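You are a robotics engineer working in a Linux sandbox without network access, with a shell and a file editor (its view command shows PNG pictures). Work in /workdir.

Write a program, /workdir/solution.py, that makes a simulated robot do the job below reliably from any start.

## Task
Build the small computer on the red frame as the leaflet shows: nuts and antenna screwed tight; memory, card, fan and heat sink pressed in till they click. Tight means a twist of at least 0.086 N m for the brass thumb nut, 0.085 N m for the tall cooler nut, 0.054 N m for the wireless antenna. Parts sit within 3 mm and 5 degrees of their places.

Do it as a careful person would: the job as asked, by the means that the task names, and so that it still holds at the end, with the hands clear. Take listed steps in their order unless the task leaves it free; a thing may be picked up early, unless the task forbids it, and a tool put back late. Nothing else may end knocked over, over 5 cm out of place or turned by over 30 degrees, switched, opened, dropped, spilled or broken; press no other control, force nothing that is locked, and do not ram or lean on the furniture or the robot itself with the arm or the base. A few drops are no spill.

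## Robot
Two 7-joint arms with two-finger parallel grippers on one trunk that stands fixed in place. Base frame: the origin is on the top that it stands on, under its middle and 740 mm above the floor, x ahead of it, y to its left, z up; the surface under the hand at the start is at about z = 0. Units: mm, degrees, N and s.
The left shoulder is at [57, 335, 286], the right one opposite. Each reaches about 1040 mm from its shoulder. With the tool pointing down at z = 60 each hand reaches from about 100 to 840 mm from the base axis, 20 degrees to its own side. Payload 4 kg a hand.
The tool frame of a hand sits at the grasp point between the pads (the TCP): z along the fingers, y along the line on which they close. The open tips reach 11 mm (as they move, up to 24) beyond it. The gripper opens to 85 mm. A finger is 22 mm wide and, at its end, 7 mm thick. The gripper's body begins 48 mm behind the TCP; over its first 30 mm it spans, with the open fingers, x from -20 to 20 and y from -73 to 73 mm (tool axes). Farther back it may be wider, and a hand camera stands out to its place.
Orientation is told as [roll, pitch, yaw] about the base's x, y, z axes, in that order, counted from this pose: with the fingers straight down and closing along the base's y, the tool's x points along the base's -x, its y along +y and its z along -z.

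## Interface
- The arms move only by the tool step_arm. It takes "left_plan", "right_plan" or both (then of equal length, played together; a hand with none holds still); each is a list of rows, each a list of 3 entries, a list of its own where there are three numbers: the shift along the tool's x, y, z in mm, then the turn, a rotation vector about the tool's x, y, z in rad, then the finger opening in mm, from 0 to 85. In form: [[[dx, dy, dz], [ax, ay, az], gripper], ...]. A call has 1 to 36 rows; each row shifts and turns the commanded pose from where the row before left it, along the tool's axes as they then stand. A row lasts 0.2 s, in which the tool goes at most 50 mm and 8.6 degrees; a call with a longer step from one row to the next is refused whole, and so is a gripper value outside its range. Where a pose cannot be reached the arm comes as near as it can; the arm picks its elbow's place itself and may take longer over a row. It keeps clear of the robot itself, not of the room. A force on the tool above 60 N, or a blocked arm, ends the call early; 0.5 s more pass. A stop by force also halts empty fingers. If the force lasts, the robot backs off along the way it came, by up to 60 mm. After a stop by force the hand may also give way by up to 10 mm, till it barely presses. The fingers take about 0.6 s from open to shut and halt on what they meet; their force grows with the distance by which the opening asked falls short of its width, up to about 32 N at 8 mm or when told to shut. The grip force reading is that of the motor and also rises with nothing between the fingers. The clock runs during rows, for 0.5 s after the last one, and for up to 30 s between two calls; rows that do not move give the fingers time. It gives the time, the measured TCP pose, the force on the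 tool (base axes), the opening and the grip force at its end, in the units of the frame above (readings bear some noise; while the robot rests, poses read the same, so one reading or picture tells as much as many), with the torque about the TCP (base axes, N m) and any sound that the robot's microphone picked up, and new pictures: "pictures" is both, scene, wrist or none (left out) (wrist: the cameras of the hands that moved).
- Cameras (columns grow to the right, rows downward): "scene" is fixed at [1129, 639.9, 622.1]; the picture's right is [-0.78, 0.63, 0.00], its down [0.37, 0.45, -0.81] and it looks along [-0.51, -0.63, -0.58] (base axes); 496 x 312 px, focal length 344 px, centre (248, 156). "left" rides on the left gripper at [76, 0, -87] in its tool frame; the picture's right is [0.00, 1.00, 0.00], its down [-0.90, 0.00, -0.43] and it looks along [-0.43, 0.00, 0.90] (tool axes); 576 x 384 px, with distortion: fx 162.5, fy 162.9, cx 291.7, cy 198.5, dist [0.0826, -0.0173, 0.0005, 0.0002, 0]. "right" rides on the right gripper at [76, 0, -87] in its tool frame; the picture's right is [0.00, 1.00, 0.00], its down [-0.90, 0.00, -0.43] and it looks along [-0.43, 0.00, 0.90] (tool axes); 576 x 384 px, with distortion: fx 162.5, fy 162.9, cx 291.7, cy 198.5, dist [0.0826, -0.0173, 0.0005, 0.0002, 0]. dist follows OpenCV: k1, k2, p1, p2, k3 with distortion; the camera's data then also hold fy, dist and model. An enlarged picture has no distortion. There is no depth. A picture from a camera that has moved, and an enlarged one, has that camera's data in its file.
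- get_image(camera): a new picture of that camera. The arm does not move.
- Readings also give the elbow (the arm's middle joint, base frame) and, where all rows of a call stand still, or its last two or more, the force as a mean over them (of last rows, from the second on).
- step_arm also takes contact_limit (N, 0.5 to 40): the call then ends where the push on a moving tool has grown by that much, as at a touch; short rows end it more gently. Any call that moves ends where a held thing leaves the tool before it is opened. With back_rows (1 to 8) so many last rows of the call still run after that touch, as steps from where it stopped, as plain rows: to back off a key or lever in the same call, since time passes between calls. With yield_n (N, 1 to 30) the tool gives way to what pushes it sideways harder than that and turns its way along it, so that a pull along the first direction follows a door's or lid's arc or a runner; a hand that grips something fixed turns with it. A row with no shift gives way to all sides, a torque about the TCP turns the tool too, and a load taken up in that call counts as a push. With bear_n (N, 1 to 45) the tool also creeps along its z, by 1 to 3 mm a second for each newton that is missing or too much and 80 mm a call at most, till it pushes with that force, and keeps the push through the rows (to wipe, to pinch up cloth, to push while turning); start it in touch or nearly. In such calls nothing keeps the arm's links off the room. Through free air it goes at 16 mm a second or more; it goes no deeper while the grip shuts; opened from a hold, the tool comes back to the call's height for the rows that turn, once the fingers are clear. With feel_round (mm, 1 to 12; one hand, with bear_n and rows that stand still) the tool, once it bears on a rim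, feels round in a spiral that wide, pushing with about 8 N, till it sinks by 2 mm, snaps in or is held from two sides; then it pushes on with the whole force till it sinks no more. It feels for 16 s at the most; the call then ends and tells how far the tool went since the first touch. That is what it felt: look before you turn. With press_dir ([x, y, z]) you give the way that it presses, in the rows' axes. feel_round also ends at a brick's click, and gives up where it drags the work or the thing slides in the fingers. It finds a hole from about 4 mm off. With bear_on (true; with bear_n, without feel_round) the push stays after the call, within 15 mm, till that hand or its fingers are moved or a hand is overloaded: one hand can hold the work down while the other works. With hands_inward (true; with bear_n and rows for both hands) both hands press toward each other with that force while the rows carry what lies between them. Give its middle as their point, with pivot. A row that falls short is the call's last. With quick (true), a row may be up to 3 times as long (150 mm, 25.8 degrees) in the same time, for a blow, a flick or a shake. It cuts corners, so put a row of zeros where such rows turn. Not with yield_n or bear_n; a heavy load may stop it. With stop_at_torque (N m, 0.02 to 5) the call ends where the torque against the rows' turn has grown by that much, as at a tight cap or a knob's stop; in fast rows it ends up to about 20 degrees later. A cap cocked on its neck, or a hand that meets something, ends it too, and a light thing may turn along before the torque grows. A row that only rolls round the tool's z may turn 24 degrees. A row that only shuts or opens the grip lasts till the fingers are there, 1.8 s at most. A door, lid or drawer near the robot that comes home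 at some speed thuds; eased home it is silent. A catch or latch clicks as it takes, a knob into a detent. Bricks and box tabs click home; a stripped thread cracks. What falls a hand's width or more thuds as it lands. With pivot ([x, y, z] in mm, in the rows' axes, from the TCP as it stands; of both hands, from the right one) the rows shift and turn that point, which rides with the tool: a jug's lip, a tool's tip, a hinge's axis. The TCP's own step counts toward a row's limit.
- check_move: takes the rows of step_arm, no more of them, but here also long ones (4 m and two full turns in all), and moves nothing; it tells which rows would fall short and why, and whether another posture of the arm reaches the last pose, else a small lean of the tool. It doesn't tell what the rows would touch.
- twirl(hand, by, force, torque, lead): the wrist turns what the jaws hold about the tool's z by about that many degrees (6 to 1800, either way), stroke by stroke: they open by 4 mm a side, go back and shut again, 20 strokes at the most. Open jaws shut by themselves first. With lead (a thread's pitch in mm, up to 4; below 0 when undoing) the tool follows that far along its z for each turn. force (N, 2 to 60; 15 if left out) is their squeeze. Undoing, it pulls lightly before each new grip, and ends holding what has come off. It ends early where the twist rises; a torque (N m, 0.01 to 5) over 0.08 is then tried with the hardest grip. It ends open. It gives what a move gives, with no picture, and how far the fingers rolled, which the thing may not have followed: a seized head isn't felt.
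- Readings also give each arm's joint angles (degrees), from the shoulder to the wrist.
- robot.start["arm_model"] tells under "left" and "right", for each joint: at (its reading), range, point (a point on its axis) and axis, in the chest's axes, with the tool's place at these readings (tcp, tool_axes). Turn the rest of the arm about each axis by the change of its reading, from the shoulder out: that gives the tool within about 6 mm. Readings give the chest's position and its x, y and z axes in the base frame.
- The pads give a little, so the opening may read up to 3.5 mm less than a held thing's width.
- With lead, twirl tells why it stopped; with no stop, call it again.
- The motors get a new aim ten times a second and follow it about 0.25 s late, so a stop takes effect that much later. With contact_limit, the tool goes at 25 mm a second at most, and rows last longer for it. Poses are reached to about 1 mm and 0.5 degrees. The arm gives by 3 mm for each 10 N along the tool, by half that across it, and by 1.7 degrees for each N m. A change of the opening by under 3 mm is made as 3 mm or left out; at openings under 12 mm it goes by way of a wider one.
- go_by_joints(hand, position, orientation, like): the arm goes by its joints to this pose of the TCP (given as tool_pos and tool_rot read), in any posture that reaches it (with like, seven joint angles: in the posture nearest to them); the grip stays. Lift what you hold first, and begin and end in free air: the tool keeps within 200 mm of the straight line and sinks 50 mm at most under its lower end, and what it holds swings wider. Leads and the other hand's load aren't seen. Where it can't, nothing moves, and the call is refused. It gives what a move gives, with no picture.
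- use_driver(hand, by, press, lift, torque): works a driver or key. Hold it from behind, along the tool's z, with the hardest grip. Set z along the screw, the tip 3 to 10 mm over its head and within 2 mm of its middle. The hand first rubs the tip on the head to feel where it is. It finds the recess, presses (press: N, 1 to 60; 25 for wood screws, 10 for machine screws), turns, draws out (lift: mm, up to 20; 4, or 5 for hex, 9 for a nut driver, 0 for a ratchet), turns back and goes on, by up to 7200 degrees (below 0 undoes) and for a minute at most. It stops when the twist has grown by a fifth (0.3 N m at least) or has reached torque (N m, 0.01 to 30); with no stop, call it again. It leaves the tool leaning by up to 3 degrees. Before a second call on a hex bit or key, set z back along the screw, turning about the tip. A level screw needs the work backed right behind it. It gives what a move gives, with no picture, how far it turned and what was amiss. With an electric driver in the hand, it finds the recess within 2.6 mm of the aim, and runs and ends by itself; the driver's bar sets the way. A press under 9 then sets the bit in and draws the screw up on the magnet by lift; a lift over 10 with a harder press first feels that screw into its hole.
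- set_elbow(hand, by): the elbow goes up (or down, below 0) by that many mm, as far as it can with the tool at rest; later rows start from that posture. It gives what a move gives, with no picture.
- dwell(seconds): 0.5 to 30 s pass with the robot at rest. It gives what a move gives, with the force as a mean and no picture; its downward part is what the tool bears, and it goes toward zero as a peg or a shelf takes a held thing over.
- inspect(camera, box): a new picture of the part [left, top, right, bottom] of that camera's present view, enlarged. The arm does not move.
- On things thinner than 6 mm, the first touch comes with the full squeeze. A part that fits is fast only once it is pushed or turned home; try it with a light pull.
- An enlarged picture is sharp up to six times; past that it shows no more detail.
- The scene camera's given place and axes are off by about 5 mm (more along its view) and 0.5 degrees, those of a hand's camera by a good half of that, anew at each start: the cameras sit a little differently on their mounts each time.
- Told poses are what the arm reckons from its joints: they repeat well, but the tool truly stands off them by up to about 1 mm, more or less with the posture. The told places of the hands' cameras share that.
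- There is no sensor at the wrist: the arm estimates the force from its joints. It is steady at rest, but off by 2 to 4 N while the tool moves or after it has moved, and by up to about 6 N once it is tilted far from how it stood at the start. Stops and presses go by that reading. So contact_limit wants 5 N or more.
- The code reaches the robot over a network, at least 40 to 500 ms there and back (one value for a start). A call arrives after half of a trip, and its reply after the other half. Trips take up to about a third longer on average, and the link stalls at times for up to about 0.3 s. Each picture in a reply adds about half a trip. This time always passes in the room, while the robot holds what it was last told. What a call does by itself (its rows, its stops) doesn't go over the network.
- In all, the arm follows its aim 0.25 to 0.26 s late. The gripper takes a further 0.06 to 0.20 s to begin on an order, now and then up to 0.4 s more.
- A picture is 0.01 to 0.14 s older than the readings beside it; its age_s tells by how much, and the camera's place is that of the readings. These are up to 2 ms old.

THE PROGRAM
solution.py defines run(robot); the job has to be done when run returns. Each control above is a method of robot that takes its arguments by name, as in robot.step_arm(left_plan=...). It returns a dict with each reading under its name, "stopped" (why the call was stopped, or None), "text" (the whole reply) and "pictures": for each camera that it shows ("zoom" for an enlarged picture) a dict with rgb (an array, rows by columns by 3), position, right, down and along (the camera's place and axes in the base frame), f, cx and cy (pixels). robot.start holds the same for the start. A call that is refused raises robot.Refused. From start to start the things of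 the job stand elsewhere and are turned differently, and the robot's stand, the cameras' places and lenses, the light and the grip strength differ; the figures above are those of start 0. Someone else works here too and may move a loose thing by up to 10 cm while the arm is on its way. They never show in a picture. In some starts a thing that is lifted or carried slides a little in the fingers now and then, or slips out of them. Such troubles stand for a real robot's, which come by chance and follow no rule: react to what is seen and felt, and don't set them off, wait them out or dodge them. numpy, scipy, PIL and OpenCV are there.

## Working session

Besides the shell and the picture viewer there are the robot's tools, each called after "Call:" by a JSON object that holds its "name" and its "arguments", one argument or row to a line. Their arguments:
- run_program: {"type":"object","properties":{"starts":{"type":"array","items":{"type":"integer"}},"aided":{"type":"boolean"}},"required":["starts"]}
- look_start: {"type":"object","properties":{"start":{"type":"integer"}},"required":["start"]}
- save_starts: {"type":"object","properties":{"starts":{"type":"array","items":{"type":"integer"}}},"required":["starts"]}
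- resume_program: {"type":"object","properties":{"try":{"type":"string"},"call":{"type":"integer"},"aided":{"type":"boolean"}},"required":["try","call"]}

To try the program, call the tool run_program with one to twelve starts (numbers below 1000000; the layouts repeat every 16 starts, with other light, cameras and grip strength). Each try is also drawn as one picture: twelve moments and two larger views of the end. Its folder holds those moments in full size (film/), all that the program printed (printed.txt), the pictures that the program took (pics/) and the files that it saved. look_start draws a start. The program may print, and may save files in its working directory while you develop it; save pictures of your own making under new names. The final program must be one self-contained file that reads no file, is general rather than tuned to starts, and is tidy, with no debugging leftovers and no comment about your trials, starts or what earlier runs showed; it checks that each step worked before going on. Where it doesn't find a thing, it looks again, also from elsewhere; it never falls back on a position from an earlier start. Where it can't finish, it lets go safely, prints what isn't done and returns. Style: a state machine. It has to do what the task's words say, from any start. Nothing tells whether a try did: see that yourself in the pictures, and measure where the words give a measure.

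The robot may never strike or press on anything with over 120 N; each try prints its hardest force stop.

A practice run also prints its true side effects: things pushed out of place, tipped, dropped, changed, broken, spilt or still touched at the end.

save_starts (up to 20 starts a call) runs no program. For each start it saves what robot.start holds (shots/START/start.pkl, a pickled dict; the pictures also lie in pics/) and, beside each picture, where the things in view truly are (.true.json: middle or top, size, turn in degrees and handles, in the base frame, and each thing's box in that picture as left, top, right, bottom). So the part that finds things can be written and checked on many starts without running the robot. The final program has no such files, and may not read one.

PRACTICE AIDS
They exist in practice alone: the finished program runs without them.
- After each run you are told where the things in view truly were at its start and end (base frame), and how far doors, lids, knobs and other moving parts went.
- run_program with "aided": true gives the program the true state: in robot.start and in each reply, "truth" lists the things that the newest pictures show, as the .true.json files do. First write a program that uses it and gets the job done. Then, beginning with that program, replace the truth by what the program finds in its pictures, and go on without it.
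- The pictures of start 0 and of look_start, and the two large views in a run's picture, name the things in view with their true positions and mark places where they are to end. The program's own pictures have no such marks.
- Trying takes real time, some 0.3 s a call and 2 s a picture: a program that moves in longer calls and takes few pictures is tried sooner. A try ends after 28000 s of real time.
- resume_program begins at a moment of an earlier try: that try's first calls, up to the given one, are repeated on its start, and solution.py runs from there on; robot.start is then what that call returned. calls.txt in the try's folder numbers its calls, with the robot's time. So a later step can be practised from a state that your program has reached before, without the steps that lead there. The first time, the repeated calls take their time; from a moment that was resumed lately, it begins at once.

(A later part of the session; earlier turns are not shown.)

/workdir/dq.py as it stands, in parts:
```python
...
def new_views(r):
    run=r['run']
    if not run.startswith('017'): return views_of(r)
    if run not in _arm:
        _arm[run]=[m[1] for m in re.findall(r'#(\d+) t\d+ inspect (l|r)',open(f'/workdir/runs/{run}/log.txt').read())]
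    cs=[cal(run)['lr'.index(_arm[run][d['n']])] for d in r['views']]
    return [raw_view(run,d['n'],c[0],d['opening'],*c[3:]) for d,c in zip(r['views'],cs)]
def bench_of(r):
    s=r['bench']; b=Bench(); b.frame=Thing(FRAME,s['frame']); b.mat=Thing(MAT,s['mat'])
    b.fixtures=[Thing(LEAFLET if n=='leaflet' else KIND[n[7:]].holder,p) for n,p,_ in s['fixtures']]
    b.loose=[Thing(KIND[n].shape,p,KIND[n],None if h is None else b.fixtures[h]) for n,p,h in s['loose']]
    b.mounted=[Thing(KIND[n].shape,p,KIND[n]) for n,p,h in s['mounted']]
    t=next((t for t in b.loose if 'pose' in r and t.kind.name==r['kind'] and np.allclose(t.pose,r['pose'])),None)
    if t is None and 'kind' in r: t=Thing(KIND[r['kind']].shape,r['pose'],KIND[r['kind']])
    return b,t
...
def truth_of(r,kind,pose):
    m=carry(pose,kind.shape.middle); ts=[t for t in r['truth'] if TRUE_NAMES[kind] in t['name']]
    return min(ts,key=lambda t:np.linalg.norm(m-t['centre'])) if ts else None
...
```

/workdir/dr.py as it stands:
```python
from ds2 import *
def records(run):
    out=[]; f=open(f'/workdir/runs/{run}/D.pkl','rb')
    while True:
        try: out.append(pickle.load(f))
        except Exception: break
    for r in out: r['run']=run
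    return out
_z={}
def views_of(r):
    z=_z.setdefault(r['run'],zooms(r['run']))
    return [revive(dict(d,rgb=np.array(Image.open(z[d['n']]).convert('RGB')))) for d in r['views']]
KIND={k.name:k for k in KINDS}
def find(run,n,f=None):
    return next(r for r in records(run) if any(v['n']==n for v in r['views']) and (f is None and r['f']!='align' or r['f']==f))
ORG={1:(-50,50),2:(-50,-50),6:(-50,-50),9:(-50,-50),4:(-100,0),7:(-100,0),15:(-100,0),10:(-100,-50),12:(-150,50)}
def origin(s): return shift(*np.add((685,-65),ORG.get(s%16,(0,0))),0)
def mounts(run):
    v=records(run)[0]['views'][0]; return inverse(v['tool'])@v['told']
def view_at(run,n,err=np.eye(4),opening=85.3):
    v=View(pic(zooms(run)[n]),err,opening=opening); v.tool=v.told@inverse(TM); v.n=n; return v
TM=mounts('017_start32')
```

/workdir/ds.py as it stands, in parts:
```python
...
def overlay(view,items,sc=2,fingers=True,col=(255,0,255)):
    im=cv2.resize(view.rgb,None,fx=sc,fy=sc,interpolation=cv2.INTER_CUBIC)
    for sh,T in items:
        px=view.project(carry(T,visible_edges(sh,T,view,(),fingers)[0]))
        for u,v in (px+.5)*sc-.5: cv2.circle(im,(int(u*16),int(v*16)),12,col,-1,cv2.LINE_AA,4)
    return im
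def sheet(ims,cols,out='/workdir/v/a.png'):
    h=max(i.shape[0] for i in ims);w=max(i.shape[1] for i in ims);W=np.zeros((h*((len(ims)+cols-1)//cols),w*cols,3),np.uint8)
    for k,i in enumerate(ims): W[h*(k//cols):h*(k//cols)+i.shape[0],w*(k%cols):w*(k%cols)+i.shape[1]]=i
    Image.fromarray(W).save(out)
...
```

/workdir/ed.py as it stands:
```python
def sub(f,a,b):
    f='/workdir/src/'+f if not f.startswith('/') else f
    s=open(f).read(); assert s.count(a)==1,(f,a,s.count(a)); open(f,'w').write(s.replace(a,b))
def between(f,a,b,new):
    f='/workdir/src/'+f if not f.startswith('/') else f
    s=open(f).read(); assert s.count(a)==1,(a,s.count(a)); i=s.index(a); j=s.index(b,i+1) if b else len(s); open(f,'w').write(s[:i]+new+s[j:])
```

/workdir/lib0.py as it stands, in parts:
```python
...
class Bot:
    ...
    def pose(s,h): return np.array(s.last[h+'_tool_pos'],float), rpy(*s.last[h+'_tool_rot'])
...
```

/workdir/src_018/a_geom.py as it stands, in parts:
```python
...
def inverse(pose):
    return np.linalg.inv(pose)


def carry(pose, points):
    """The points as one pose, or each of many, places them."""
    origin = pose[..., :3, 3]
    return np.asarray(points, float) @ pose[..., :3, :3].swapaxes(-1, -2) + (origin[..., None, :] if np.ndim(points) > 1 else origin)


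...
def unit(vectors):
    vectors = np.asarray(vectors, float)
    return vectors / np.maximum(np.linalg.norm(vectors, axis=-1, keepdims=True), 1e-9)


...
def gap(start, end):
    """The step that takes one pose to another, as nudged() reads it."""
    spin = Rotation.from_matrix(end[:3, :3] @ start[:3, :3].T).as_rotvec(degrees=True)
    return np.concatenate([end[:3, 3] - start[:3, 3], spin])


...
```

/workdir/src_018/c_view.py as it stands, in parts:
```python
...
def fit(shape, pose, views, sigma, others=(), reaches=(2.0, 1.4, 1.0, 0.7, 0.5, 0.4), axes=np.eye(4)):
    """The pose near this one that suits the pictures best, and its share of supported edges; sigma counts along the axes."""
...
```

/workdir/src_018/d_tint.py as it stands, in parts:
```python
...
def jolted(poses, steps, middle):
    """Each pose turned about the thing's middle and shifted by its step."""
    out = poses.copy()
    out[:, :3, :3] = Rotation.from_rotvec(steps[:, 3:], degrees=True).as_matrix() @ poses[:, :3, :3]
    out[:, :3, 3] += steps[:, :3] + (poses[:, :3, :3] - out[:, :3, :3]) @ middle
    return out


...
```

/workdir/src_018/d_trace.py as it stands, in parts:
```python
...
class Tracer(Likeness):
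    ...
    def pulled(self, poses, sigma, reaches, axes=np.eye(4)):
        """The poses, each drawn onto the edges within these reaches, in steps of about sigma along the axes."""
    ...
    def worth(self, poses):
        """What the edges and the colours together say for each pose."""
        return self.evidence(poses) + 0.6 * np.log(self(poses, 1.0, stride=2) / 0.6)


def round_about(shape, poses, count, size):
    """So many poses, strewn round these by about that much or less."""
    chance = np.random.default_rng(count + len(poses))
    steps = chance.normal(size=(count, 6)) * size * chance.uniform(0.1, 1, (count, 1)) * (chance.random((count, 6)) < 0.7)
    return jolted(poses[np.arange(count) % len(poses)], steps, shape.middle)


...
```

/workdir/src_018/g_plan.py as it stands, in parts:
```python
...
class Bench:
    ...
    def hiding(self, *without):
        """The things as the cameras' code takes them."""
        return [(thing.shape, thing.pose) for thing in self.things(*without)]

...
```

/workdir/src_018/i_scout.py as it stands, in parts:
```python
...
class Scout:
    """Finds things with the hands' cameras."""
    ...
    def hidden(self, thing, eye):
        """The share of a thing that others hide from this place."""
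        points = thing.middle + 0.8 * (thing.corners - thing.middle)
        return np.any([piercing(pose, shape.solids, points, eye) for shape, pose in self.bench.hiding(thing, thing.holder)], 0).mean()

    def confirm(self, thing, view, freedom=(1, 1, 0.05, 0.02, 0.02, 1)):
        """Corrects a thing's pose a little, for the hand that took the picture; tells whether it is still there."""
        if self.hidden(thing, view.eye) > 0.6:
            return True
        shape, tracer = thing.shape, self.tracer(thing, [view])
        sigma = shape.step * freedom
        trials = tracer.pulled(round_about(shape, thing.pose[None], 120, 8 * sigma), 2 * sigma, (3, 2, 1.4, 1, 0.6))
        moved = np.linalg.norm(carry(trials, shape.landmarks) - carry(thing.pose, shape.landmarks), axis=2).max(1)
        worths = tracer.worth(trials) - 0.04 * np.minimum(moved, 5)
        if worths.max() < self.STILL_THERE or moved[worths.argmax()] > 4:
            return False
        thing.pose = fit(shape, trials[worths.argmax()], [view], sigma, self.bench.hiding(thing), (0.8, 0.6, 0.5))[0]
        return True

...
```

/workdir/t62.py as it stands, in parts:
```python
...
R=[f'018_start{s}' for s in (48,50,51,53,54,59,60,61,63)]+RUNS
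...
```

```bash
cd /workdir && for s in 2:28:36 4:58:68 15:38:48 10:28:36; do IFS=: read a b c <<<$s; python3 lg.py 019_start$a $b $c a | cut -c1-130; echo; done
```

```text
#28 t42 l 3 [729.5 320.5 40.8] [-0.2 0.4 90.2] F [0.2 -0.2 3.4] w 34.8 J7 79.9
#29 t43 l 3 [728.4 320.3 52.3] [0.2 0.1 90.2] F [1.1 0.3 -1.7] w 34.8 J7 80.0
#30 t44 l 4 [728.6 319.6 53.2] [-0.1 0.0 89.8] F [0.2 0.1 0.0] w 34.8 J7 80.1
#32 t46 l 4 cl7} [728.8 319.7 40.9] [-0.1 0.0 89.8] F [-1.1 0.4 4.9] w 34.8 J7 80.0
#33 t47 l 3 [728.7 319.8 38.8] [-0.1 0.0 89.8] F [-0.4 0.0 -0.2] w 46.0 J7 80.0
#34 t48 l 1 [728.7 319.5 53.3] [0.0 0.1 89.9] F [0.3 -0.3 0.2] w 46.0 J7 80.2
#35 t49 l 3 [728.6 319.6 54.6] [-0.1 0.1 89.8] F [0.3 -1.0 0.6] w 42.8 J7 80.2

#58 t82 l 3 [679.1 369.6 40.3] [0.1 0.1 91.0] F [-1.1 -1.0 -0.7] w 34.6 J7 80.8
#59 t84 l 3 [678.7 369.7 53.4] [0.1 0.1 91.0] F [-0.1 1.0 -2.5] w 34.6 J7 81.1
#60 t85 l 4 [678.5 369.0 54.1] [-0.2 -0.3 91.0] F [-0.2 0.3 -2.7] w 34.6 J7 80.6
#62 t87 l 4 cl7} [678.4 368.9 40.4] [-0.2 -0.3 91.0] F [-1.5 0.0 -0.3] w 34.6 J7 80.4
#63 t89 l 3 [678.4 368.9 40.4] [-0.2 -0.3 91.0] F [-1.5 0.1 -0.4] w 45.5 J7 80.4
#64 t90 l 1 [678.6 368.7 55.4] [-0.2 0.0 91.0] F [-0.7 -1.1 -1.3] w 45.5 J7 80.9
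#65 t92 l 3 [678.5 368.9 55.5] [-0.2 0.1 91.0] F [-0.4 -0.7 -1.0] w 42.9 J7 81.0
#67 t93 l 2 [679.8 368.2 50.3] [-0.1 0.1 91.0] F [0.0 0.7 -0.6] w 42.9 J7 80.9
#68 t94 l 3 cl7} [679.3 368.0 40.2] [-0.1 0.1 91.0] F [-2.1 0.8 -0.8] w 42.9 J7 80.7

#38 t52 l 2 [680.4 369.2 37.2] [-0.2 0.3 90.3] F [-0.7 -2.9 2.9] w 48.9 J7 81.5
#39 t53 l 2 [680.4 369.1 37.3] [-0.1 -0.2 90.0] F [2.1 -1.1 2.9] w 48.9 J7 81.3
#40 t54 l 2 [679.8 368.3 38.5] [-0.2 -0.2 90.0] F [0.6 -2.3 2.2] w 48.9 J7 81.2
#41 t55 l 3 [680.1 368.6 38.7] [0.1 0.1 90.0] F [-0.4 -0.8 4.6] w 39.9 J7 81.6
#42 t57 l 3 [680.2 368.6 38.7] [0.1 0.1 90.0] F [0.2 -0.8 4.8] w 39.9 J7 81.6
#43 t58 l 3 [679.9 368.9 51.2] [0.1 0.1 90.0] F [0.0 -1.1 -0.5] w 39.9 J7 81.8
#44 t59 l 4 [679.9 369.2 51.2] [-0.2 -0.3 90.0] F [0.5 0.0 1.4] w 39.9 J7 81.5
#46 t61 l 4 cl7} [680.0 369.1 38.8] [-0.3 -0.2 90.0] F [-1.3 0.0 3.3] w 39.9 J7 81.4
#47 t62 l 3 [680.1 369.3 37.7] [-0.3 -0.2 90.0] F [0.0 0.1 3.1] w 46.5 J7 81.3
#48 t63 l 1 [680.4 369.4 52.6] [0.1 0.2 90.0] F [1.0 1.2 0.4] w 46.5 J7 82.0

#28 t39 l 2 [679.5 319.3 41.4] [0.1 -0.1 90.2] F [0.3 0.7 -0.5] w 43.5 J7 76.7
#29 t40 l 3 [679.8 319.5 41.2] [0.2 -0.1 90.2] F [0.6 -0.6 0.2] w 37.2 J7 76.8
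#30 t42 l 3 [679.8 319.5 41.2] [0.2 -0.1 90.2] F [0.6 -0.4 0.2] w 37.2 J7 76.8
#31 t43 l 3 [679.1 319.4 54.2] [0.2 -0.1 90.2] F [-0.3 -0.5 -1.2] w 37.2 J7 77.0
#32 t44 l 4 [679.4 320.2 54.2] [0.1 0.1 89.8] F [-1.6 0.8 -1.0] w 37.2 J7 77.5
#34 t46 l 4 cl7} [679.2 320.4 41.0] [0.1 0.1 89.8] F [-0.6 0.5 2.4] w 37.2 J7 77.3
#35 t47 l 3 [679.2 320.4 40.2] [0.1 0.1 89.8] F [-0.3 -0.8 0.2] w 45.9 J7 77.3
#36 t48 l 1 [679.0 319.9 55.8] [0.1 0.1 89.8] F [-0.4 0.3 -1.7] w 45.9 J7 77.5
```

```bash
cd /workdir && python3 lg.py 018_start51 0 9999 n | awk '/== choose graphics/{p=1} /== choose drive/{p=0} p' | grep -v "== recover\|== carry" | cut -c1-150 | head -30; echo; python3 lg.py 018_start61 95 190 n | grep -v "== recover\|== carry" | cut -c1-170 | head -90
```

```text
== choose graphics card t1376
== locate graphics card t1376
 MATCH graphics card True pic 154 0.70 [478.6 -218.8 8 ] err [-0.4 0.2] foot +0.0 yaw +163.2 tilt 90/90
== pick graphics card t1382
 CONFIRM True pic 156 moved [0.3 -1.1 0.8 0 -0 0.1] err [-0.1 -1 ] foot +0.7 yaw -129.1 tilt 90/90
#479 t1394 l 6 cl7} [479.4 -250.2 28.6] [-0.1 5.1 90.7] F [0.1 -1.0 1.3] w 72.4 J7 40.8
#480 t1396 l 3 [479.5 -250.6 28.9] [-0.1 5.1 90.6] F [0.2 -1.0 1.6] w 63.6 J7 40.8
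 FOLLOW pic 157 first err [-0.1 -1 ] foot +0.7 yaw -129.1 tilt 90/90
#482 t1397 l 4 cl22} [479.8 -250.7 47.8] [-0.1 5.2 90.6] F [-0.6 -0.5 -0.8] w 63.6 J7 40.6
== pass_on graphics card t1397
 FOLLOW pic 158 slid 1.0 5.5 err [-1.1 2 ] foot +6.0 yaw -30.8 tilt 53/53
== pass_on graphics card t1402
 FOLLOW pic 159 slid 0.2 0.6 err [-0.3 2.1] foot +4.4 yaw -32.2 tilt 54/54
 CONFIRM False pic 160 moved [0 0 0 0 0 0] err [-0.3 1.1] foot +4.4 yaw -32.2 tilt 54/54
#490 t1410 r 3 [503.5 -52.3 267.1] [-41.7 -6.6 172.7] F [-2.1 -2.1 4.2] w 28.4 J7 6.6
== set_back graphics card t1412 the other hand does not see it
== pass_on graphics card t1412
 FOLLOW pic 161 slid 0.4 0.0 err [-0.7 1.3] foot +4.0 yaw -32.6 tilt 54/54
 CONFIRM False pic 162 moved [0 0 0 0 0 0] err [-0.7 1.3] foot +5.0 yaw -32.6 tilt 54/54
#498 t1422 r 3 [503.7 -51.8 266.6] [-41.8 -6.7 173.4] F [-0.6 -2.2 4.4] w 28.4 J7 6.7
== set_back graphics card t1424 the other hand does not see it
== pass_on graphics card t1424
 FOLLOW pic 163 slid 0.2 0.1 err [-0.8 1.1] foot +4.1 yaw -32.3 tilt 54/54
 CONFIRM False pic 164 moved [0 0 0 0 0 0] err [-0.8 1.1] foot +4.1 yaw -32.3 tilt 54/54
#506 t1434 r 3 [504.0 -52.1 266.4] [-41.6 -6.1 173.1] F [-1.4 -2.1 4.2] w 28.4 J7 6.1
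== set_back graphics card t1435 the other hand does not see it
== pass_on graphics card t1435
 FOLLOW pic 165 slid 0.2 0.2 err [-1 1.5] foot +4.3 yaw -32.1 tilt 54/54
 CONFIRM False pic 166 moved [0 0 0 0 0 0] err [-0 1.5] foot +4.3 yaw -32.1 tilt 54/54
#514 t1446 r 3 [504.0 -51.8 266.5] [-41.7 -6.3 173.3] F [-0.8 -2.5 2.6] w 28.4 J7 6.2

 ALIGN True pic 51 sup 0.65 by [-0.7 0.3 -0 ] frame [685.3 -64.5 0.1 -0.2]
 MATCH motherboard True pic 51 0.98 [685.6 -64.8 42.6] err [-0.4 0.2] foot +0.3 yaw +0.0 tilt 0/0
== mount motherboard t169
== choose brass thumb nut t169
== locate brass thumb nut t169
 MATCH brass thumb nut True pic 53 0.42 [487.9 316.3 6.7] err [-0.1 0.3] foot +2.5 yaw +0.0 tilt 90/90
 MATCH drive True pic 55 0.46 [539.9 304.8 54.6] err [-0.1 -0.2] foot -1.3 yaw -0.0 tilt 0/0
== pick brass thumb nut t189
 CONFIRM True pic 57 moved [0 0 0 0 0 0] err [-0.1 0.3] foot +2.5 yaw +0.0 tilt 90/90
#109 t198 l 5 cl7} [488.0 316.4 31.1] [0.0 0.2 174.9] F [-0.9 1.0 -0.2] w 22.5 J7 -8.7
#110 t200 l 3 [487.9 316.4 30.9] [0.0 0.2 174.9] F [-0.9 0.6 -0.4] w 14.1 J7 -8.7
 FOLLOW pic 58 first err [-0.1 0.3] foot +2.5 yaw +0.0 tilt 90/90
#112 t201 l 4 cl22} [488.5 316.2 49.2] [0.0 0.2 174.9] F [-0.8 0.3 -0.7] w 14.1 J7 -8.1
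== put_down brass thumb nut t201
 FOLLOW pic 59 slid 0.0 0.0 err [0.6 0.2] foot +2.0 yaw +0.0 tilt 90/90
#115 t212 l 5 cl7} [416.5 316.1 30.7] [-0.2 0.1 -89.9] F [-0.9 0.1 1.2] w 14.1 J7 -80.2 STOP 5: touch
#116 t213 l 2 cl9} [416.9 316.2 30.8] [-0.1 0.3 -90.0] F [-1.5 -0.3 -0.4] w 14.1 J7 -80.3 STOP 2: touch
== let_go brass thumb nut t213
 HEIGHT -19.1 rest 4.3 []
#117 t214 l 3 [416.9 316.2 30.7] [-0.1 0.3 -90.0] F [-1.7 -0.5 -0.8] w 22.9 J7 -80.3
== locate brass thumb nut t215
 MATCH brass thumb nut True pic 60 0.43 [416.7 316.4 7.3] err [-0.3 0.4] foot +3.1 yaw +0.0 tilt 90/90
== pick brass thumb nut t221
 CONFIRM True pic 62 moved [0.2 -0.6 -0 -0 0 -0 ] err [-0.1 -0.2] foot +3.1 yaw +0.0 tilt 90/90
#125 t232 l 6 cl7} [416.8 300.4 27.3] [0.0 -44.9 90.1] F [0.0 -0.1 -0.8] w 22.5 J7 11.1
#126 t233 l 3 [416.8 300.3 27.4] [0.0 -44.9 90.1] F [0.1 -0.2 -0.4] w 14.1 J7 11.1
 FOLLOW pic 63 first err [-0.1 -0.2] foot +3.1 yaw +0.0 tilt 90/90
#128 t235 l 4 cl22} [416.3 300.3 45.4] [0.0 -44.9 90.1] F [0.4 -0.9 -0.4] w 14.1 J7 12.8
== line_up brass thumb nut t235
 FOLLOW pic 64 slid 0.2 0.9 err [-0.1 0.1] foot +1.3 yaw +0.0 tilt 1/0
 ALIGN True pic 64 sup 0.71 by [0.3 -0.8 -0 ] frame [685.6 -65.2 0 -0.2] err [-0.1 -0.6] foot +0.0 yaw +0.1 tilt 0/0
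 FOLLOW pic 65 slid 1.1 0.1 err [0.2 0.2] foot +1.8 yaw +0.0 tilt 1/1
 ALIGN True pic 65 sup 0.74 by [0.2 -0.5 0 ] frame [685 -65 0 0.4] err [-0.6 -0.3] foot +0.0 yaw +0.6 tilt 0/0
== seat brass thumb nut t242
#134 t246 l 8 cl7} [610.0 -119.7 54.3] [0.0 44.0 89.8] F [-1.3 0.8 1.1] w 13.7 J7 65.3 STOP 8: touch
#135 t247 l 4 cl9} [610.1 -119.6 54.3] [0.0 44.1 89.7] F [-3.5 1.7 7.9] w 13.7 J7 65.5
== let_go brass thumb nut t247
 HEIGHT 6.4 rest 4.3 []
#136 t249 l 3 [610.1 -119.7 54.3] [0.0 44.0 89.8] F [-0.9 0.8 0.9] w 22.9 J7 65.3
#137 t251 l 3 [609.8 -118.7 76.7] [0.0 44.0 89.8] F [-0.1 1.4 -0.9] w 22.9 J7 64.3
#138 t252 l 3 [610.1 -120.1 81.4] [0.0 44.0 89.8] F [-0.5 1.4 -1.6] w 22.9 J7 64.0
== verify brass thumb nut t252
#140 t258 l 3 [401.1 500.0 330.0] [0.2 -0.1 -154.1] F [-2.0 -0.7 -1.4] w 22.9 J7 -2.6
 ALIGN True pic 66 sup 0.75 by [-0.4 1.2 0.1] frame [685.4 -64.5 0.1 -0.2] err [0.7 0.1] foot +0.1 yaw +0.0 tilt 0/0
 MATCH brass thumb nut True pic 66 0.83 [610.1 -139.6 39 ] err [0.1 0.4] foot +1.0 yaw +0.0 tilt 0/0
== screw brass thumb nut t264
 ALIGN True pic 68 sup 0.82 by [-0.4 -0.2 -0.1] frame [685.1 -64.9 0 -0.3] err [0.5 -0.2] foot +0.0 yaw -0.1 tilt 0/0
#148 t276 l 6 cl7} [610.4 -137.7 56.8] [1.2 -0.2 -120.4] F [-0.8 0.5 0.2] w 22.9 J7 -102.8
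== set_back brass thumb nut t276 the fingers met something
 ALIGN True pic 69 sup 0.92 by [-0.2 0.1 -0.2] frame [685.1 -64.7 -0.2 -0.1] err [0.5 -0.1] foot -0.2 yaw +0.1 tilt 0/0
== locate brass thumb nut t282
 MATCH brass thumb nut True pic 70 0.83 [609.9 -139.5 38.2] err [-0.1 0.5] foot +0.2 yaw +0.0 tilt 0/0
== pick brass thumb nut t295
 CONFIRM True pic 72 moved [0.1 0.1 0 -0.2 -0.3 -29.3] err [-0.1 0.7] foot +0.2 yaw +0.0 tilt 0/0
#158 t307 r 9 cl7} [610.7 -139.2 60.9] [0.5 0.2 -142.5] F [-0.3 0.3 1.9] w 22.5 J7 8.5
#159 t309 r 3 [610.4 -138.8 61.6] [0.6 0.2 -142.4] F [-1.2 1.3 3.3] w 14.5 J7 8.5
 FOLLOW pic 73 first err [-0.1 0.7] foot +0.2 yaw +0.0 tilt 0/0
#161 t310 r 4 cl22} [609.5 -138.4 73.3] [0.2 -0.1 -142.7] F [2.4 4.9 -8.7] w 14.1 J7 8.6
== line_up brass thumb nut t310
#163 t316 r 3 [610.3 -139.8 95.7] [0.1 0.3 119.8] F [-3.9 -4.0 -6.0] w 14.1 J7 -73.9
 FOLLOW pic 74 slid 4.2 0.3 err [0.7 1.9] foot +0.6 yaw +0.0 tilt 1/6
== line_up brass thumb nut t316
 FOLLOW pic 75 slid 0.8 3.3 err [1 0.6] foot +0.5 yaw +0.0 tilt 3/7
 ALIGN False pic 75 sup 0.30 by [0 0 0] frame [685.1 -64.7 -0.2 -0.1] err [0.5 0.9] foot -12.2 yaw -0.9 tilt 0/7
== set_back brass thumb nut t318 the frame is not where it was
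#167 t320 r 24 [625.6 -96.5 163.5] [-0.7 0.9 177.5] F [-0.4 -1.7 0.6] w 0.0 J7 -27.0 heard: thud | STOP 9: the held thing left the tool
== set_back brass thumb nut t320 it slipped out of the fingers
#168 t322 r 3 [625.7 -96.4 163.6] [-0.7 0.9 177.6] F [-0.6 -1.0 0.2] w 14.1 J7 -26.9
 ALIGN False pic 76 sup 0.33 by [0 0 0] frame [685.1 -64.7 -0.2 -0.1] err [-10.5 -21.1] foot -0.2 yaw -0.9 tilt 0/0
 ALIGN True pic 76 sup 0.90 by [-0.5 -0.5 0.4] frame [695.4 -43.6 0.2 0.2] err [-0.2 0 ] foot +0.2 yaw -0.6 tilt 0/0
== locate brass thumb nut t326
 MATCH brass thumb nut True pic 77 0.61 [621.8 -118.6 38.6] err [-0.2 0.4] foot +0.6 yaw +0.0 tilt 0/0
== pick brass thumb nut t333
 CONFIRM True pic 79 moved [0.1 -0.5 0 0.1 -0 14.5] err [-0.1 -0.1] foot +0.6 yaw +0.0 tilt 0/0
#177 t342 r 7 cl7} [622.2 -119.4 61.3] [0.1 0.1 171.9] F [-0.9 0.0 0.5] w 22.9 J7 -26.9
#178 t343 r 3 [622.3 -119.0 61.6] [0.2 0.2 171.9] F [-1.8 -0.1 1.1] w 14.1 J7 -27.1
 FOLLOW pic 80 first err [-0.1 -0.1] foot +0.6 yaw +0.0 tilt 0/0
#180 t345 r 4 cl22} [621.0 -116.8 72.6] [0.2 -0.1 172.0] F [2.5 4.9 -10.2] w 14.1 J7 -27.1
== line_up brass thumb nut t345
#182 t348 r 3 [620.9 -121.6 97.4] [0.3 0.3 -179.7] F [-4.8 -4.8 -5.9] w 14.1 J7 -19.8
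 FOLLOW pic 81 slid 3.3 9.8 err [-0.4 0.5] foot +1.0 yaw +0.0 tilt 10/9
== line_up brass thumb nut t348
#184 t349 r 3 [617.5 -118.1 97.2] [0.1 9.8 -179.5] F [-1.9 -1.5 -8.3] w 14.1 J7 -24.2
 FOLLOW pic 82 slid 6.9 23.2 err [-2.5 1.1] foot -1.2 yaw +0.0 tilt 23/7
== line_up brass thumb nut t349
 FOLLOW pic 83 slid 3.7 2.4 err [0.7 0.9] foot +4.1 yaw +0.0 tilt 2/8
== line_up brass thumb nut t352
 FOLLOW pic 84 slid 0.8 1.3 err [0.1 1.3] foot +5.0 yaw +0.0 tilt 1/3
 ALIGN True pic 84 sup 0.58 by [2.9 -2.7 0.3] frame [699.9 -48 0.4 -1 ] err [10.3 -0.3] foot +0.4 yaw -0.8 tilt 0/0
```

```bash
cd /workdir && sed -i "s/if not run.startswith('017'): return views_of(r)/if run<'017': return views_of(r)/" dq.py && cat > t63.py <<'E'
from dq import *
ims=[]
for a in sys.argv[2:]:
    s,n=a.split(':'); run=f'{sys.argv[1]}_start{s}'; r=find(run,int(n)); v=[v for v in views_of(r) if v.n==int(n)][0]; k=KIND[r['kind']]
    out=r['out']
    if r['f']=='follow': out=v.tool@out
    im=overlay(v,[(k.shape,out)],sc=1.4,col=(255,0,255)); ims.append(np.uint8(255*(im/255)**.7)); print(a,r['f'],r.get('ok'),truth_of(r,k,out),carry(out,k.shape.middle))
sheet(ims,2)
E
OMP_NUM_THREADS=1 python3 t63.py 018 51:157 51:158 51:159 51:160 | cut -c1-400
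```

```text
51:157 follow None {'name': 'slim graphics card', 'centre': [479.0, -219.0, 8.0], 'size': [136.0, 16.0, 64.0], 'yaw': -89.0, 'tilt': 90, 'foot_top_z': [0.0, 17.0]} [ 479.13 -220.04    8.34]
51:158 follow None {'name': 'slim graphics card', 'centre': [508.0, 2.0, 203.0], 'size': [136.0, 16.0, 64.0], 'yaw': 19.0, 'tilt': 53, 'foot_top_z': [150.0, 255.0]} [506.87   4.01 206.72]
51:159 follow None {'name': 'slim graphics card', 'centre': [508.0, 0.0, 201.0], 'size': [136.0, 16.0, 64.0], 'yaw': 19.0, 'tilt': 54, 'foot_top_z': [150.0, 253.0]} [507.72   2.14 205.04]
51:160 confirm False {'name': 'slim graphics card', 'centre': [508.0, 1.0, 201.0], 'size': [136.0, 16.0, 64.0], 'yaw': 19.0, 'tilt': 54, 'foot_top_z': [150.0, 253.0]} [507.72   2.14 205.04]
```

View /workdir/v/a.png

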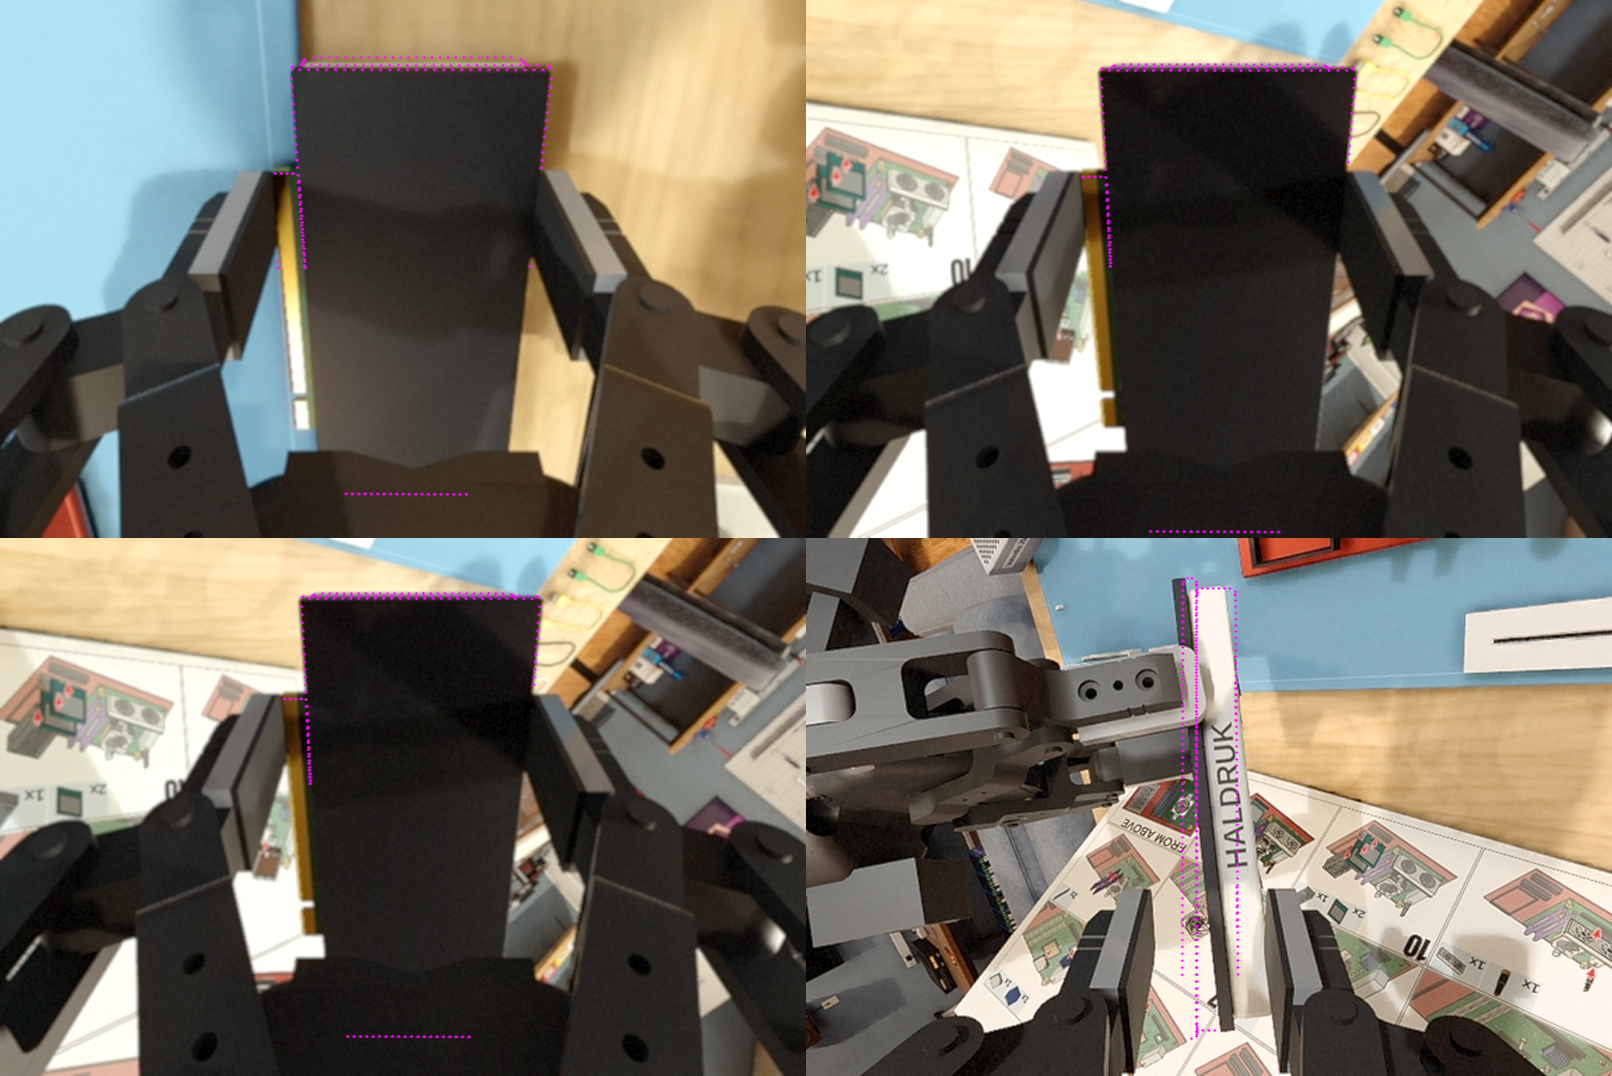

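```bash
cd /workdir && cat src/d_trace.py; grep -n "def jolted" -A12 src/*.py | cut -d- -f3- ; grep -n "def step" -A6 src/*.py | cut -d- -f3-
```

```text
# --------------------------------------------------------------------------
# Telling from close by exactly how a shape lies.
# --------------------------------------------------------------------------

BEARINGS = 12


def edge_fields(view, scale):
    """For each of a few bearings of an edge's normal, and each pixel: how far the nearest such edge is along that normal
    and altogether, and how much that speaks for an edge at the pixel, which is little where such edges are everywhere."""
    clear, doubled = cv2.cartToPolar(*np.float32(np.moveaxis(view.edges, 2, 0)))
    rows, columns = np.indices(clear.shape, np.float32)
    fields = np.zeros((BEARINGS, *clear.shape, 3), np.int8)
    for bearing, fields_here in zip(np.arange(BEARINGS) * np.pi / BEARINGS, fields):
        edges = (clear > 250) & (np.cos(doubled - np.float32(2 * bearing)) > 0.9)
        edges[0, 0] = True
        distance, labels = cv2.distanceTransformWithLabels(np.uint8(~edges), cv2.DIST_L2, 3, labelType=cv2.DIST_LABEL_PIXEL)
        along = columns * np.float32(np.cos(bearing)) + rows * np.float32(np.sin(bearing))
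        near = np.exp(-0.5 * (distance / np.float32(max(0.4 * scale, 1.2))) ** 2)
        chance = cv2.blur(near, (int(9 * scale),) * 2) + 0.04
        for k, values in enumerate((along[edges][labels - 1] - along, distance, 30 * np.log(0.35 + 0.65 * near / chance))):
            fields_here[..., k] = np.clip(values, -127, 127).round()
    return fields


@lru_cache(3000)
def wires(shape, sight):
    """Evenly spread points on the edges that show along a line of sight, their directions, and the length that each stands for."""
    eye = shape.middle + (120 + shape.radius / 2) * unit(sight)
    points, tangents = shape.edges(eye)
    lengths = np.linalg.norm(np.cross(tangents, unit(points - eye)), axis=1) * shape.spacing
    shown = ~piercing(np.eye(4), shape.solids, points, eye)
    chosen = spread(shown, lengths + 1e-3, 144)
    return np.float32([points[chosen], tangents[chosen]]), lengths[shown].sum() / len(chosen)


class Tracer(Likeness):
    """Draws many poses of a shape at once onto the edges in enlarged pictures, and tells how much speaks for each."""

    def __init__(self, shape, views, near, *others, **options):
        super().__init__(shape, views, *others, **options)
        self.fields = [edge_fields(view, view.scale(near)) for view in views]

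    def wires(self, poses, view):
        sights = np.einsum('nji,nj->ni', poses[:, :3, :3], view.eye - carry(poses, self.shape.middle))
        sights, rows = np.unique((9 * unit(sights)).round(), axis=0, return_inverse=True)
        return [np.array(column)[rows.ravel()] for column in zip(*(wires(self.shape, tuple(sight)) for sight in sights))]

    def traced(self, poses, number, wired):
        """For each edge point: its place from the thing's middle, the way in which a shift moves it across its edge, how far
        it has to go that way, how far its nearest edge is, how much that speaks for it, and whether it can be seen."""
        view, seen_as = self.views[number], np.float32(inverse(self.views[number].pose) @ poses)
        points, tangents = np.moveaxis(wired @ seen_as[:, None, :3, :3].swapaxes(-1, -2), 1, 0)
        x, y, z = np.moveaxis(points + seen_as[:, None, :3, 3], -1, 0)
        x, y, pitch = x / z, y / z, z / np.float32(view.focal[0])
        bearing = np.arctan2(tangents[..., 0] - x * tangents[..., 2], y * tangents[..., 2] - tangents[..., 1])
        sector = (bearing * (BEARINGS / np.pi)).round().astype(int)
        pixels = np.stack([x, y], -1) * np.float32(view.focal) + np.float32(view.centre)
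        column, row = np.moveaxis(pixels.round().clip(0, (view.width - 1, view.height - 1)).astype(int), -1, 0)
        across, distance, merit = np.moveaxis(self.fields[number][sector % BEARINGS, row, column], -1, 0)
        cos, sin = np.cos(bearing), np.sin(bearing)
        across = np.where(sector // BEARINGS % 2, -across, across) + (column - pixels[..., 0]) * cos + (row - pixels[..., 1]) * sin
        middles = carry(seen_as, self.shape.middle)
        shown = view.holds(pixels) & (self.depths[number][row, column] > np.linalg.norm(middles, axis=1)[:, None] + self.behind)
        back = np.float32(view.pose[:3, :3].T)
        levers = (points + np.float32(seen_as[:, :3, 3] - middles)[:, None]) @ back
        return levers, np.stack([cos, sin, -cos * x - sin * y], -1) @ back, across * pitch, distance * pitch, merit / 30, shown

    def pulled(self, poses, sigma, reaches, axes=np.eye(4)):
        """The poses, each drawn onto the edges within these reaches, in steps of about sigma along the axes."""
        turned = np.kron(np.eye(2), axes[:3, :3])
        stiffness = turned @ np.diag(np.maximum(sigma, 1e-3) ** -2.0) @ turned.T
        for round_, reach in enumerate(reaches):
            if round_ % 3 == 0:
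                wired = [self.wires(poses, view)[0] for view in self.views]
            normal, pull = np.tile(stiffness, (len(poses), 1, 1)), 0
            for number in range(len(self.views)):
                levers, ways, misses, distances, _, shown = self.traced(poses, number, wired[number])
                slopes = np.concatenate([ways, np.radians(np.cross(levers, ways))], -1)
                trusted = (slopes * np.float32(shown / (1 + (distances / reach) ** 2) ** 2 / reach)[..., None]).swapaxes(1, 2)
                normal, pull = normal + trusted @ slopes, pull + trusted @ np.float32(misses[..., None])
            poses = jolted(poses, np.linalg.solve(normal, pull)[..., 0], self.shape.middle)
        return poses

    def evidence(self, poses):
        """For each pose, how much its edges speak for it, for each millimetre of the thing's size and each view."""
        total = 0
        for number, view in enumerate(self.views):
            wired, length = self.wires(poses, view)
            *_, merits, shown = self.traced(poses, number, wired)
            total = total + (merits * shown).sum(1) * length
        return total / (10 * self.shape.radius * len(self.views))

    def worth(self, poses):
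        """What the edges and the colours together say for each pose."""
        return self.evidence(poses) + 0.6 * np.log(self(poses, 1.0, stride=2) / 0.6)


def round_about(shape, poses, count, size):
    """So many poses, strewn round these by about that much or less."""
    chance = np.random.default_rng(count + len(poses))
    steps = chance.normal(size=(count, 6)) * size * chance.uniform(0.1, 1, (count, 1)) * (chance.random((count, 6)) < 0.7)
    return jolted(poses[np.arange(count) % len(poses)], steps, shape.middle)


def settle(tracer, pose, ways, starts, upright):
    """The pose that the pictures bear out best, and its worth: near this one, turned in one of these ways, or near the other starts.

    A pose on its side has to be worth so much more than an upright one.
    """
    shape, ways = tracer.shape, shift(tracer.shape.middle) @ ways @ shift(-tracer.shape.middle)

    def likely(poses, count):
        trials = round_about(shape, np.array(poses), 25 * count, (8, 8, 4, 25, 25, 8))
        return list(trials[np.argsort(-tracer(trials, 2.5, stride=3))[:count]])

    trials, best = [*round_about(shape, pose[None], 60, 5 * shape.step), *likely([*(pose @ ways), *(shape.levelled(pose) @ ways)], 200)], []
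    trials = np.array(trials + (likely(starts, 100) if starts else []))
    for rounds in range(1, 8):
        trials = np.array([*best, *tracer.pulled(trials, 2 * shape.step, (4, 2.8, 2, 1.4, 1, 0.6))])
        worths = tracer.worth(trials) - upright * np.minimum(1 - trials[:, 2, 2], 1)
        marks, free, best = carry(trials, shape.landmarks), worths.copy(), []
        while len(best) < 14 and np.isfinite(free).any():
            best.append(trials[free.argmax()])
            free[np.abs(marks - marks[free.argmax()]).max((1, 2)) < 2 + 0.3 * len(best)] = -np.inf
        if rounds >= 4 and worths.max() < worths[0] + 0.03:
            break
        trials = np.concatenate([round_about(shape, np.array(best[:1] * 3 + best[:3] + best), 180 + rounds, 6 * shape.step * (1, 1, 1, 1.5, 1.5, 1)),
                                 round_about(shape, best[0] @ ways, 50 + rounds, 4 * shape.step)])
    return best[0], worths.max()


def marks_on(shape, pose, view):
    """The edges that a picture shows on a held thing, as points on it and directions: mainly those that lie across
    the way in which it may slide. None if there are too few."""
    clear, doubled = cv2.cartToPolar(*np.float32(np.moveaxis(view.edges, 2, 0)))
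    rows, columns = np.nonzero(clear > 500)
    seen_as, bearings = inverse(pose) @ view.pose, doubled[rows, columns] / 2
    eye, rays = seen_as[:3, 3], np.c_[(np.c_[columns, rows] - view.centre) / view.focal, np.ones(len(rows))] @ seen_as[:3, :3].T
    depths = np.concatenate([entries(shape.solids, eye, eye + part, -0.7) for part in np.array_split(rays, 12)])
    on = np.isfinite(depths)
    points, bearings = eye + (depths[on, None] + 0.7) * rays[on], bearings[on]
    seen = view.sees(carry(pose, points))
    if seen.sum() < 40:
        return None
    tangents = np.c_[-np.sin(bearings), np.cos(bearings)] @ seen_as[:3, :2].T
    return np.float32([points, tangents])[:, spread(seen, np.sin(bearings) ** 4 + 0.03, 240)]


class Tracker(Tracer):
    """Traces a thing by the marks that an earlier picture showed on it."""

    def __init__(self, shape, view, near, marks):
        super().__init__(shape, [view], near, behind=-1e3)
        self.marks = marks

    def wires(self, poses, view):
        return self.marks[None], 10 * self.shape.radius / self.marks.shape[1]
src/d_tint.py:187:def jolted(poses, steps, middle):
    """Each pose turned about the thing's middle and shifted by its step."""
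    out = poses.copy()
    out[:, :3, :3] = Rotation.from_rotvec(steps[:, 3:], degrees=True).as_matrix() @ poses[:, :3, :3]
    out[:, :3, 3] += steps[:, :3] + (poses[:, :3, :3] - out[:, :3, :3]) @ middle
    return out


def climb(likeness, poses, sigma, blurs, cost=None, tries=80):
    """Improves each pose by trying ever smaller jolts; returns the poses and their scores, the best first."""
    chance, shape = np.random.default_rng(0), likeness.shape
    for blur in blurs:
        steps = chance.normal(size=(len(poses), tries, 6)) * sigma * blur / blurs[0]
src/a_geom.py:266:    def step(self):
        """Shifts and turns that move its farthest points by about a millimetre."""
        return np.repeat([1.0, np.degrees(1 / self.radius)], 3)

    @cached_property
    def landmarks(self):
        """Points that tell its poses apart; those of a round thing lie on its axis."""

src/j_build.py:33:    def step(self):
        return self.steps[0]

    def planner(self):
        return Planner(self.bench, self.crew, self.part, self.step)

    # -- finding the next part
```

```bash
cd /workdir && cat > e2.py <<'E'
from ed import *
sub('i_scout.py','''    def confirm(self, thing, view, freedom=(1, 1, 0.05, 0.02, 0.02, 1)):
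        """Corrects a thing's pose a little, for the hand that took the picture; tells whether it is still there."""''','''    def confirm(self, thing, view, freedom=(1, 1, 0.05, 0.02, 0.02, 1), most=4):
        """Corrects a thing's pose by so much at most, for the hand that took the picture; tells whether it is still there."""''')
sub('i_scout.py',"round_about(shape, thing.pose[None], 120, 8 * sigma)","round_about(shape, thing.pose[None], 30 * most, 8 * sigma)")
sub('i_scout.py',"moved[worths.argmax()] > 4:","moved[worths.argmax()] > most:")
E
PYTHONPATH=/workdir python3 e2.py; cat > t64.py <<'E'
from dq import *
rng=np.random.default_rng(1)
for run in sorted(os.path.basename(f) for f in glob.glob('runs/018*')):
    n=0
    for r in records(run):
        if r['f']=='confirm' and r['pose'][2,3]>120:
            n+=1
            if n>1: break
            b,t=bench_of(r); sc=Scout(None,None,b); v=views_of(r)[0]; tr=truth_of(r,t.kind,t.pose); out=[]; ref=None
            for k in range(7):
                t.pose=r['pose'] if k==0 else jolted(ref[None],np.r_[rng.normal(0,2,3),unit(rng.normal(size=3))*5][None],t.shape.middle)[0]
                t0=time.time(); ok=sc.confirm(t,v,(1,1,1,1,1,1),20)
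                if k==0: ref=t.pose; print(run,r['kind'],r['ok'],ok,'was',carry(r['out'],t.shape.middle)-tr['centre'],'now',t.middle-tr['centre'],'change',gap(r['out'],t.pose)[3:],'%.1fs'%(time.time()-t0))
                else: out.append('%d %.1f'%(ok,np.linalg.norm(carry(t.pose,t.shape.landmarks)-carry(ref,t.shape.landmarks),axis=1).max()))
            print('   ',out)
E
OMP_NUM_THREADS=1 python3 t64.py
```

```text
018_start50 graphics card True True was [-1.17 -1.85  1.23] now [-1.57 -1.19 -1.36] change [-4.23  1.02  2.74] 0.6s
    ['1 9.0', '1 7.9', '1 10.3', '1 9.1', '1 3.5', '1 3.6']
018_start51 graphics card False True was [-0.28  1.14  4.04] now [-1.    1.06 -3.53] change [ 1.03 -5.98  3.46] 0.4s
    ['1 4.7', '1 5.7', '1 4.5', '1 3.5', '1 5.9', '1 3.2']
018_start54 graphics card True True was [-0.78 -1.22 -2.17] now [-0.87 -1.85 -1.94] change [-0.87 -0.33 -0.33] 0.4s
    ['1 13.1', '1 6.4', '0 8.7', '1 12.5', '1 16.2', '1 10.4']
018_start60 graphics card True True was [ 0.75 -1.15 -0.41] now [ 0.55 -1.01 -0.01] change [-0.27  0.11 -0.3 ] 0.6s
    ['1 7.0', '1 7.4', '1 1.3', '1 1.0', '1 8.3', '1 6.3']
018_start63 graphics card True True was [-0.56 -1.27 -1.4 ] now [-0.54 -0.08 -0.67] change [ 0.54 -0.07 -0.26] 0.5s
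    ['1 8.8', '1 6.6', '1 10.1', '1 10.0', '1 6.4', '1 4.7']
```

```bash
cd /workdir && cat > e2.py <<'E'
from ed import *
between('i_scout.py','    def confirm(self, thing','    # -- what is in a hand','''    def confirm(self, thing, view, freedom=(1, 1, 0.05, 0.02, 0.02, 1), most=4, axes=np.eye(4)):
        """Corrects a thing's pose by so much at most, for the hand that took the picture; tells whether it is still there.

        The freedom tells how readily it shifts along the axes and turns about them.
        """
        if self.hidden(thing, view.eye) > 0.6:
            return True
        shape, tracer = thing.shape, self.tracer(thing, [view])
        sigma = shape.step * freedom
        trials = axes @ round_about(shape, inverse(axes) @ thing.pose[None], 30 * most, 8 * sigma)
        trials = tracer.pulled(trials, 2 * sigma, (3, 2, 1.4, 1, 0.6), axes)
        moved = np.linalg.norm(carry(trials, shape.landmarks) - carry(thing.pose, shape.landmarks), axis=2).max(1)
        worths = tracer.worth(trials) - 0.04 * np.minimum(moved, 5)
        if worths.max() < self.STILL_THERE or moved[worths.argmax()] > most:
            return False
        thing.pose = fit(shape, trials[worths.argmax()], [view], sigma, self.bench.hiding(thing), (0.8, 0.6, 0.5), axes)[0]
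        return True

''')
E
PYTHONPATH=/workdir python3 e2.py; cat > t64.py <<'E'
from dq import *
rng=np.random.default_rng(1); ims=[]
for run in sorted(os.path.basename(f) for f in glob.glob('runs/018*')):
    n=0; R=records(run)
    for i,r in enumerate(R):
        if r['f']=='confirm' and r['pose'][2,3]>120:
            n+=1
            if n>1: break
            ax=R[i-1]['views'][0]['tool']
            b,t=bench_of(r); sc=Scout(None,None,b); v=views_of(r)[0]; tr=truth_of(r,t.kind,t.pose); out=[]; ref=None
            for k in range(7):
                t.pose=r['pose'] if k==0 else ax@jolted(inverse(ax)@ref[None],(rng.normal(size=6)*(3,.5,3,0,5,0))[None],t.shape.middle)[0]
                t0=time.time(); ok=sc.confirm(t,v,(1,.15,1,.02,1,.02),20,ax)
                if k==0:
                    ref=t.pose; print(run,r['kind'],r['ok'],ok,'was',carry(r['out'],t.shape.middle)-tr['centre'],'now',t.middle-tr['centre'],'change',gap(inverse(ax)@r['pose'],inverse(ax)@t.pose),'%.1fs'%(time.time()-t0))
                    ims.append(overlay(v,[(t.shape,t.pose)],sc=.9))
                else: out.append('%d %.1f'%(ok,np.linalg.norm(carry(t.pose,t.shape.landmarks)-carry(ref,t.shape.landmarks),axis=1).max()))
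            print('   ',out)
sheet(ims,3)
E
OMP_NUM_THREADS=1 python3 t64.py
```

```text
018_start50 graphics card True True was [-1.17 -1.85  1.23] now [-0.46 -0.33 -0.39] change [-0.02 -1.08  0.34 -0.   -0.12  0.  ] 0.7s
    ['1 1.8', '1 0.7', '1 0.7', '1 0.9', '1 6.6', '1 1.7']
018_start51 graphics card False True was [-0.28  1.14  4.04] now [-0.73 -2.26  1.17] change [-0.68  0.29  4.41 -0.01  5.92 -0.01] 0.4s
    ['1 0.3', '1 0.4', '1 0.5', '1 0.3', '1 0.1', '1 0.5']
018_start54 graphics card True True was [-0.78 -1.22 -2.17] now [-0.64  0.62 -0.44] change [-0.73 -0.09  0.85  0.07 -0.25  0.  ] 0.5s
    ['1 0.4', '0 12.1', '1 2.9', '1 2.6', '0 8.2', '0 8.9']
018_start60 graphics card True True was [ 0.75 -1.15 -0.41] now [ 1.16 -1.82  0.46] change [ 0.83  0.36 -1.22  0.05 -0.5   0.04] 0.3s
    ['1 0.6', '1 0.3', '0 22.5', '1 0.2', '1 0.1', '1 0.4']
018_start63 graphics card True True was [-0.56 -1.27 -1.4 ] now [ 0.27 -0.5  -1.01] change [-0.27  0.12 -0.12  0.    0.28  0.06] 0.5s
    ['1 0.8', '1 2.5', '1 2.6', '1 2.9', '1 1.3', '1 4.1']
```

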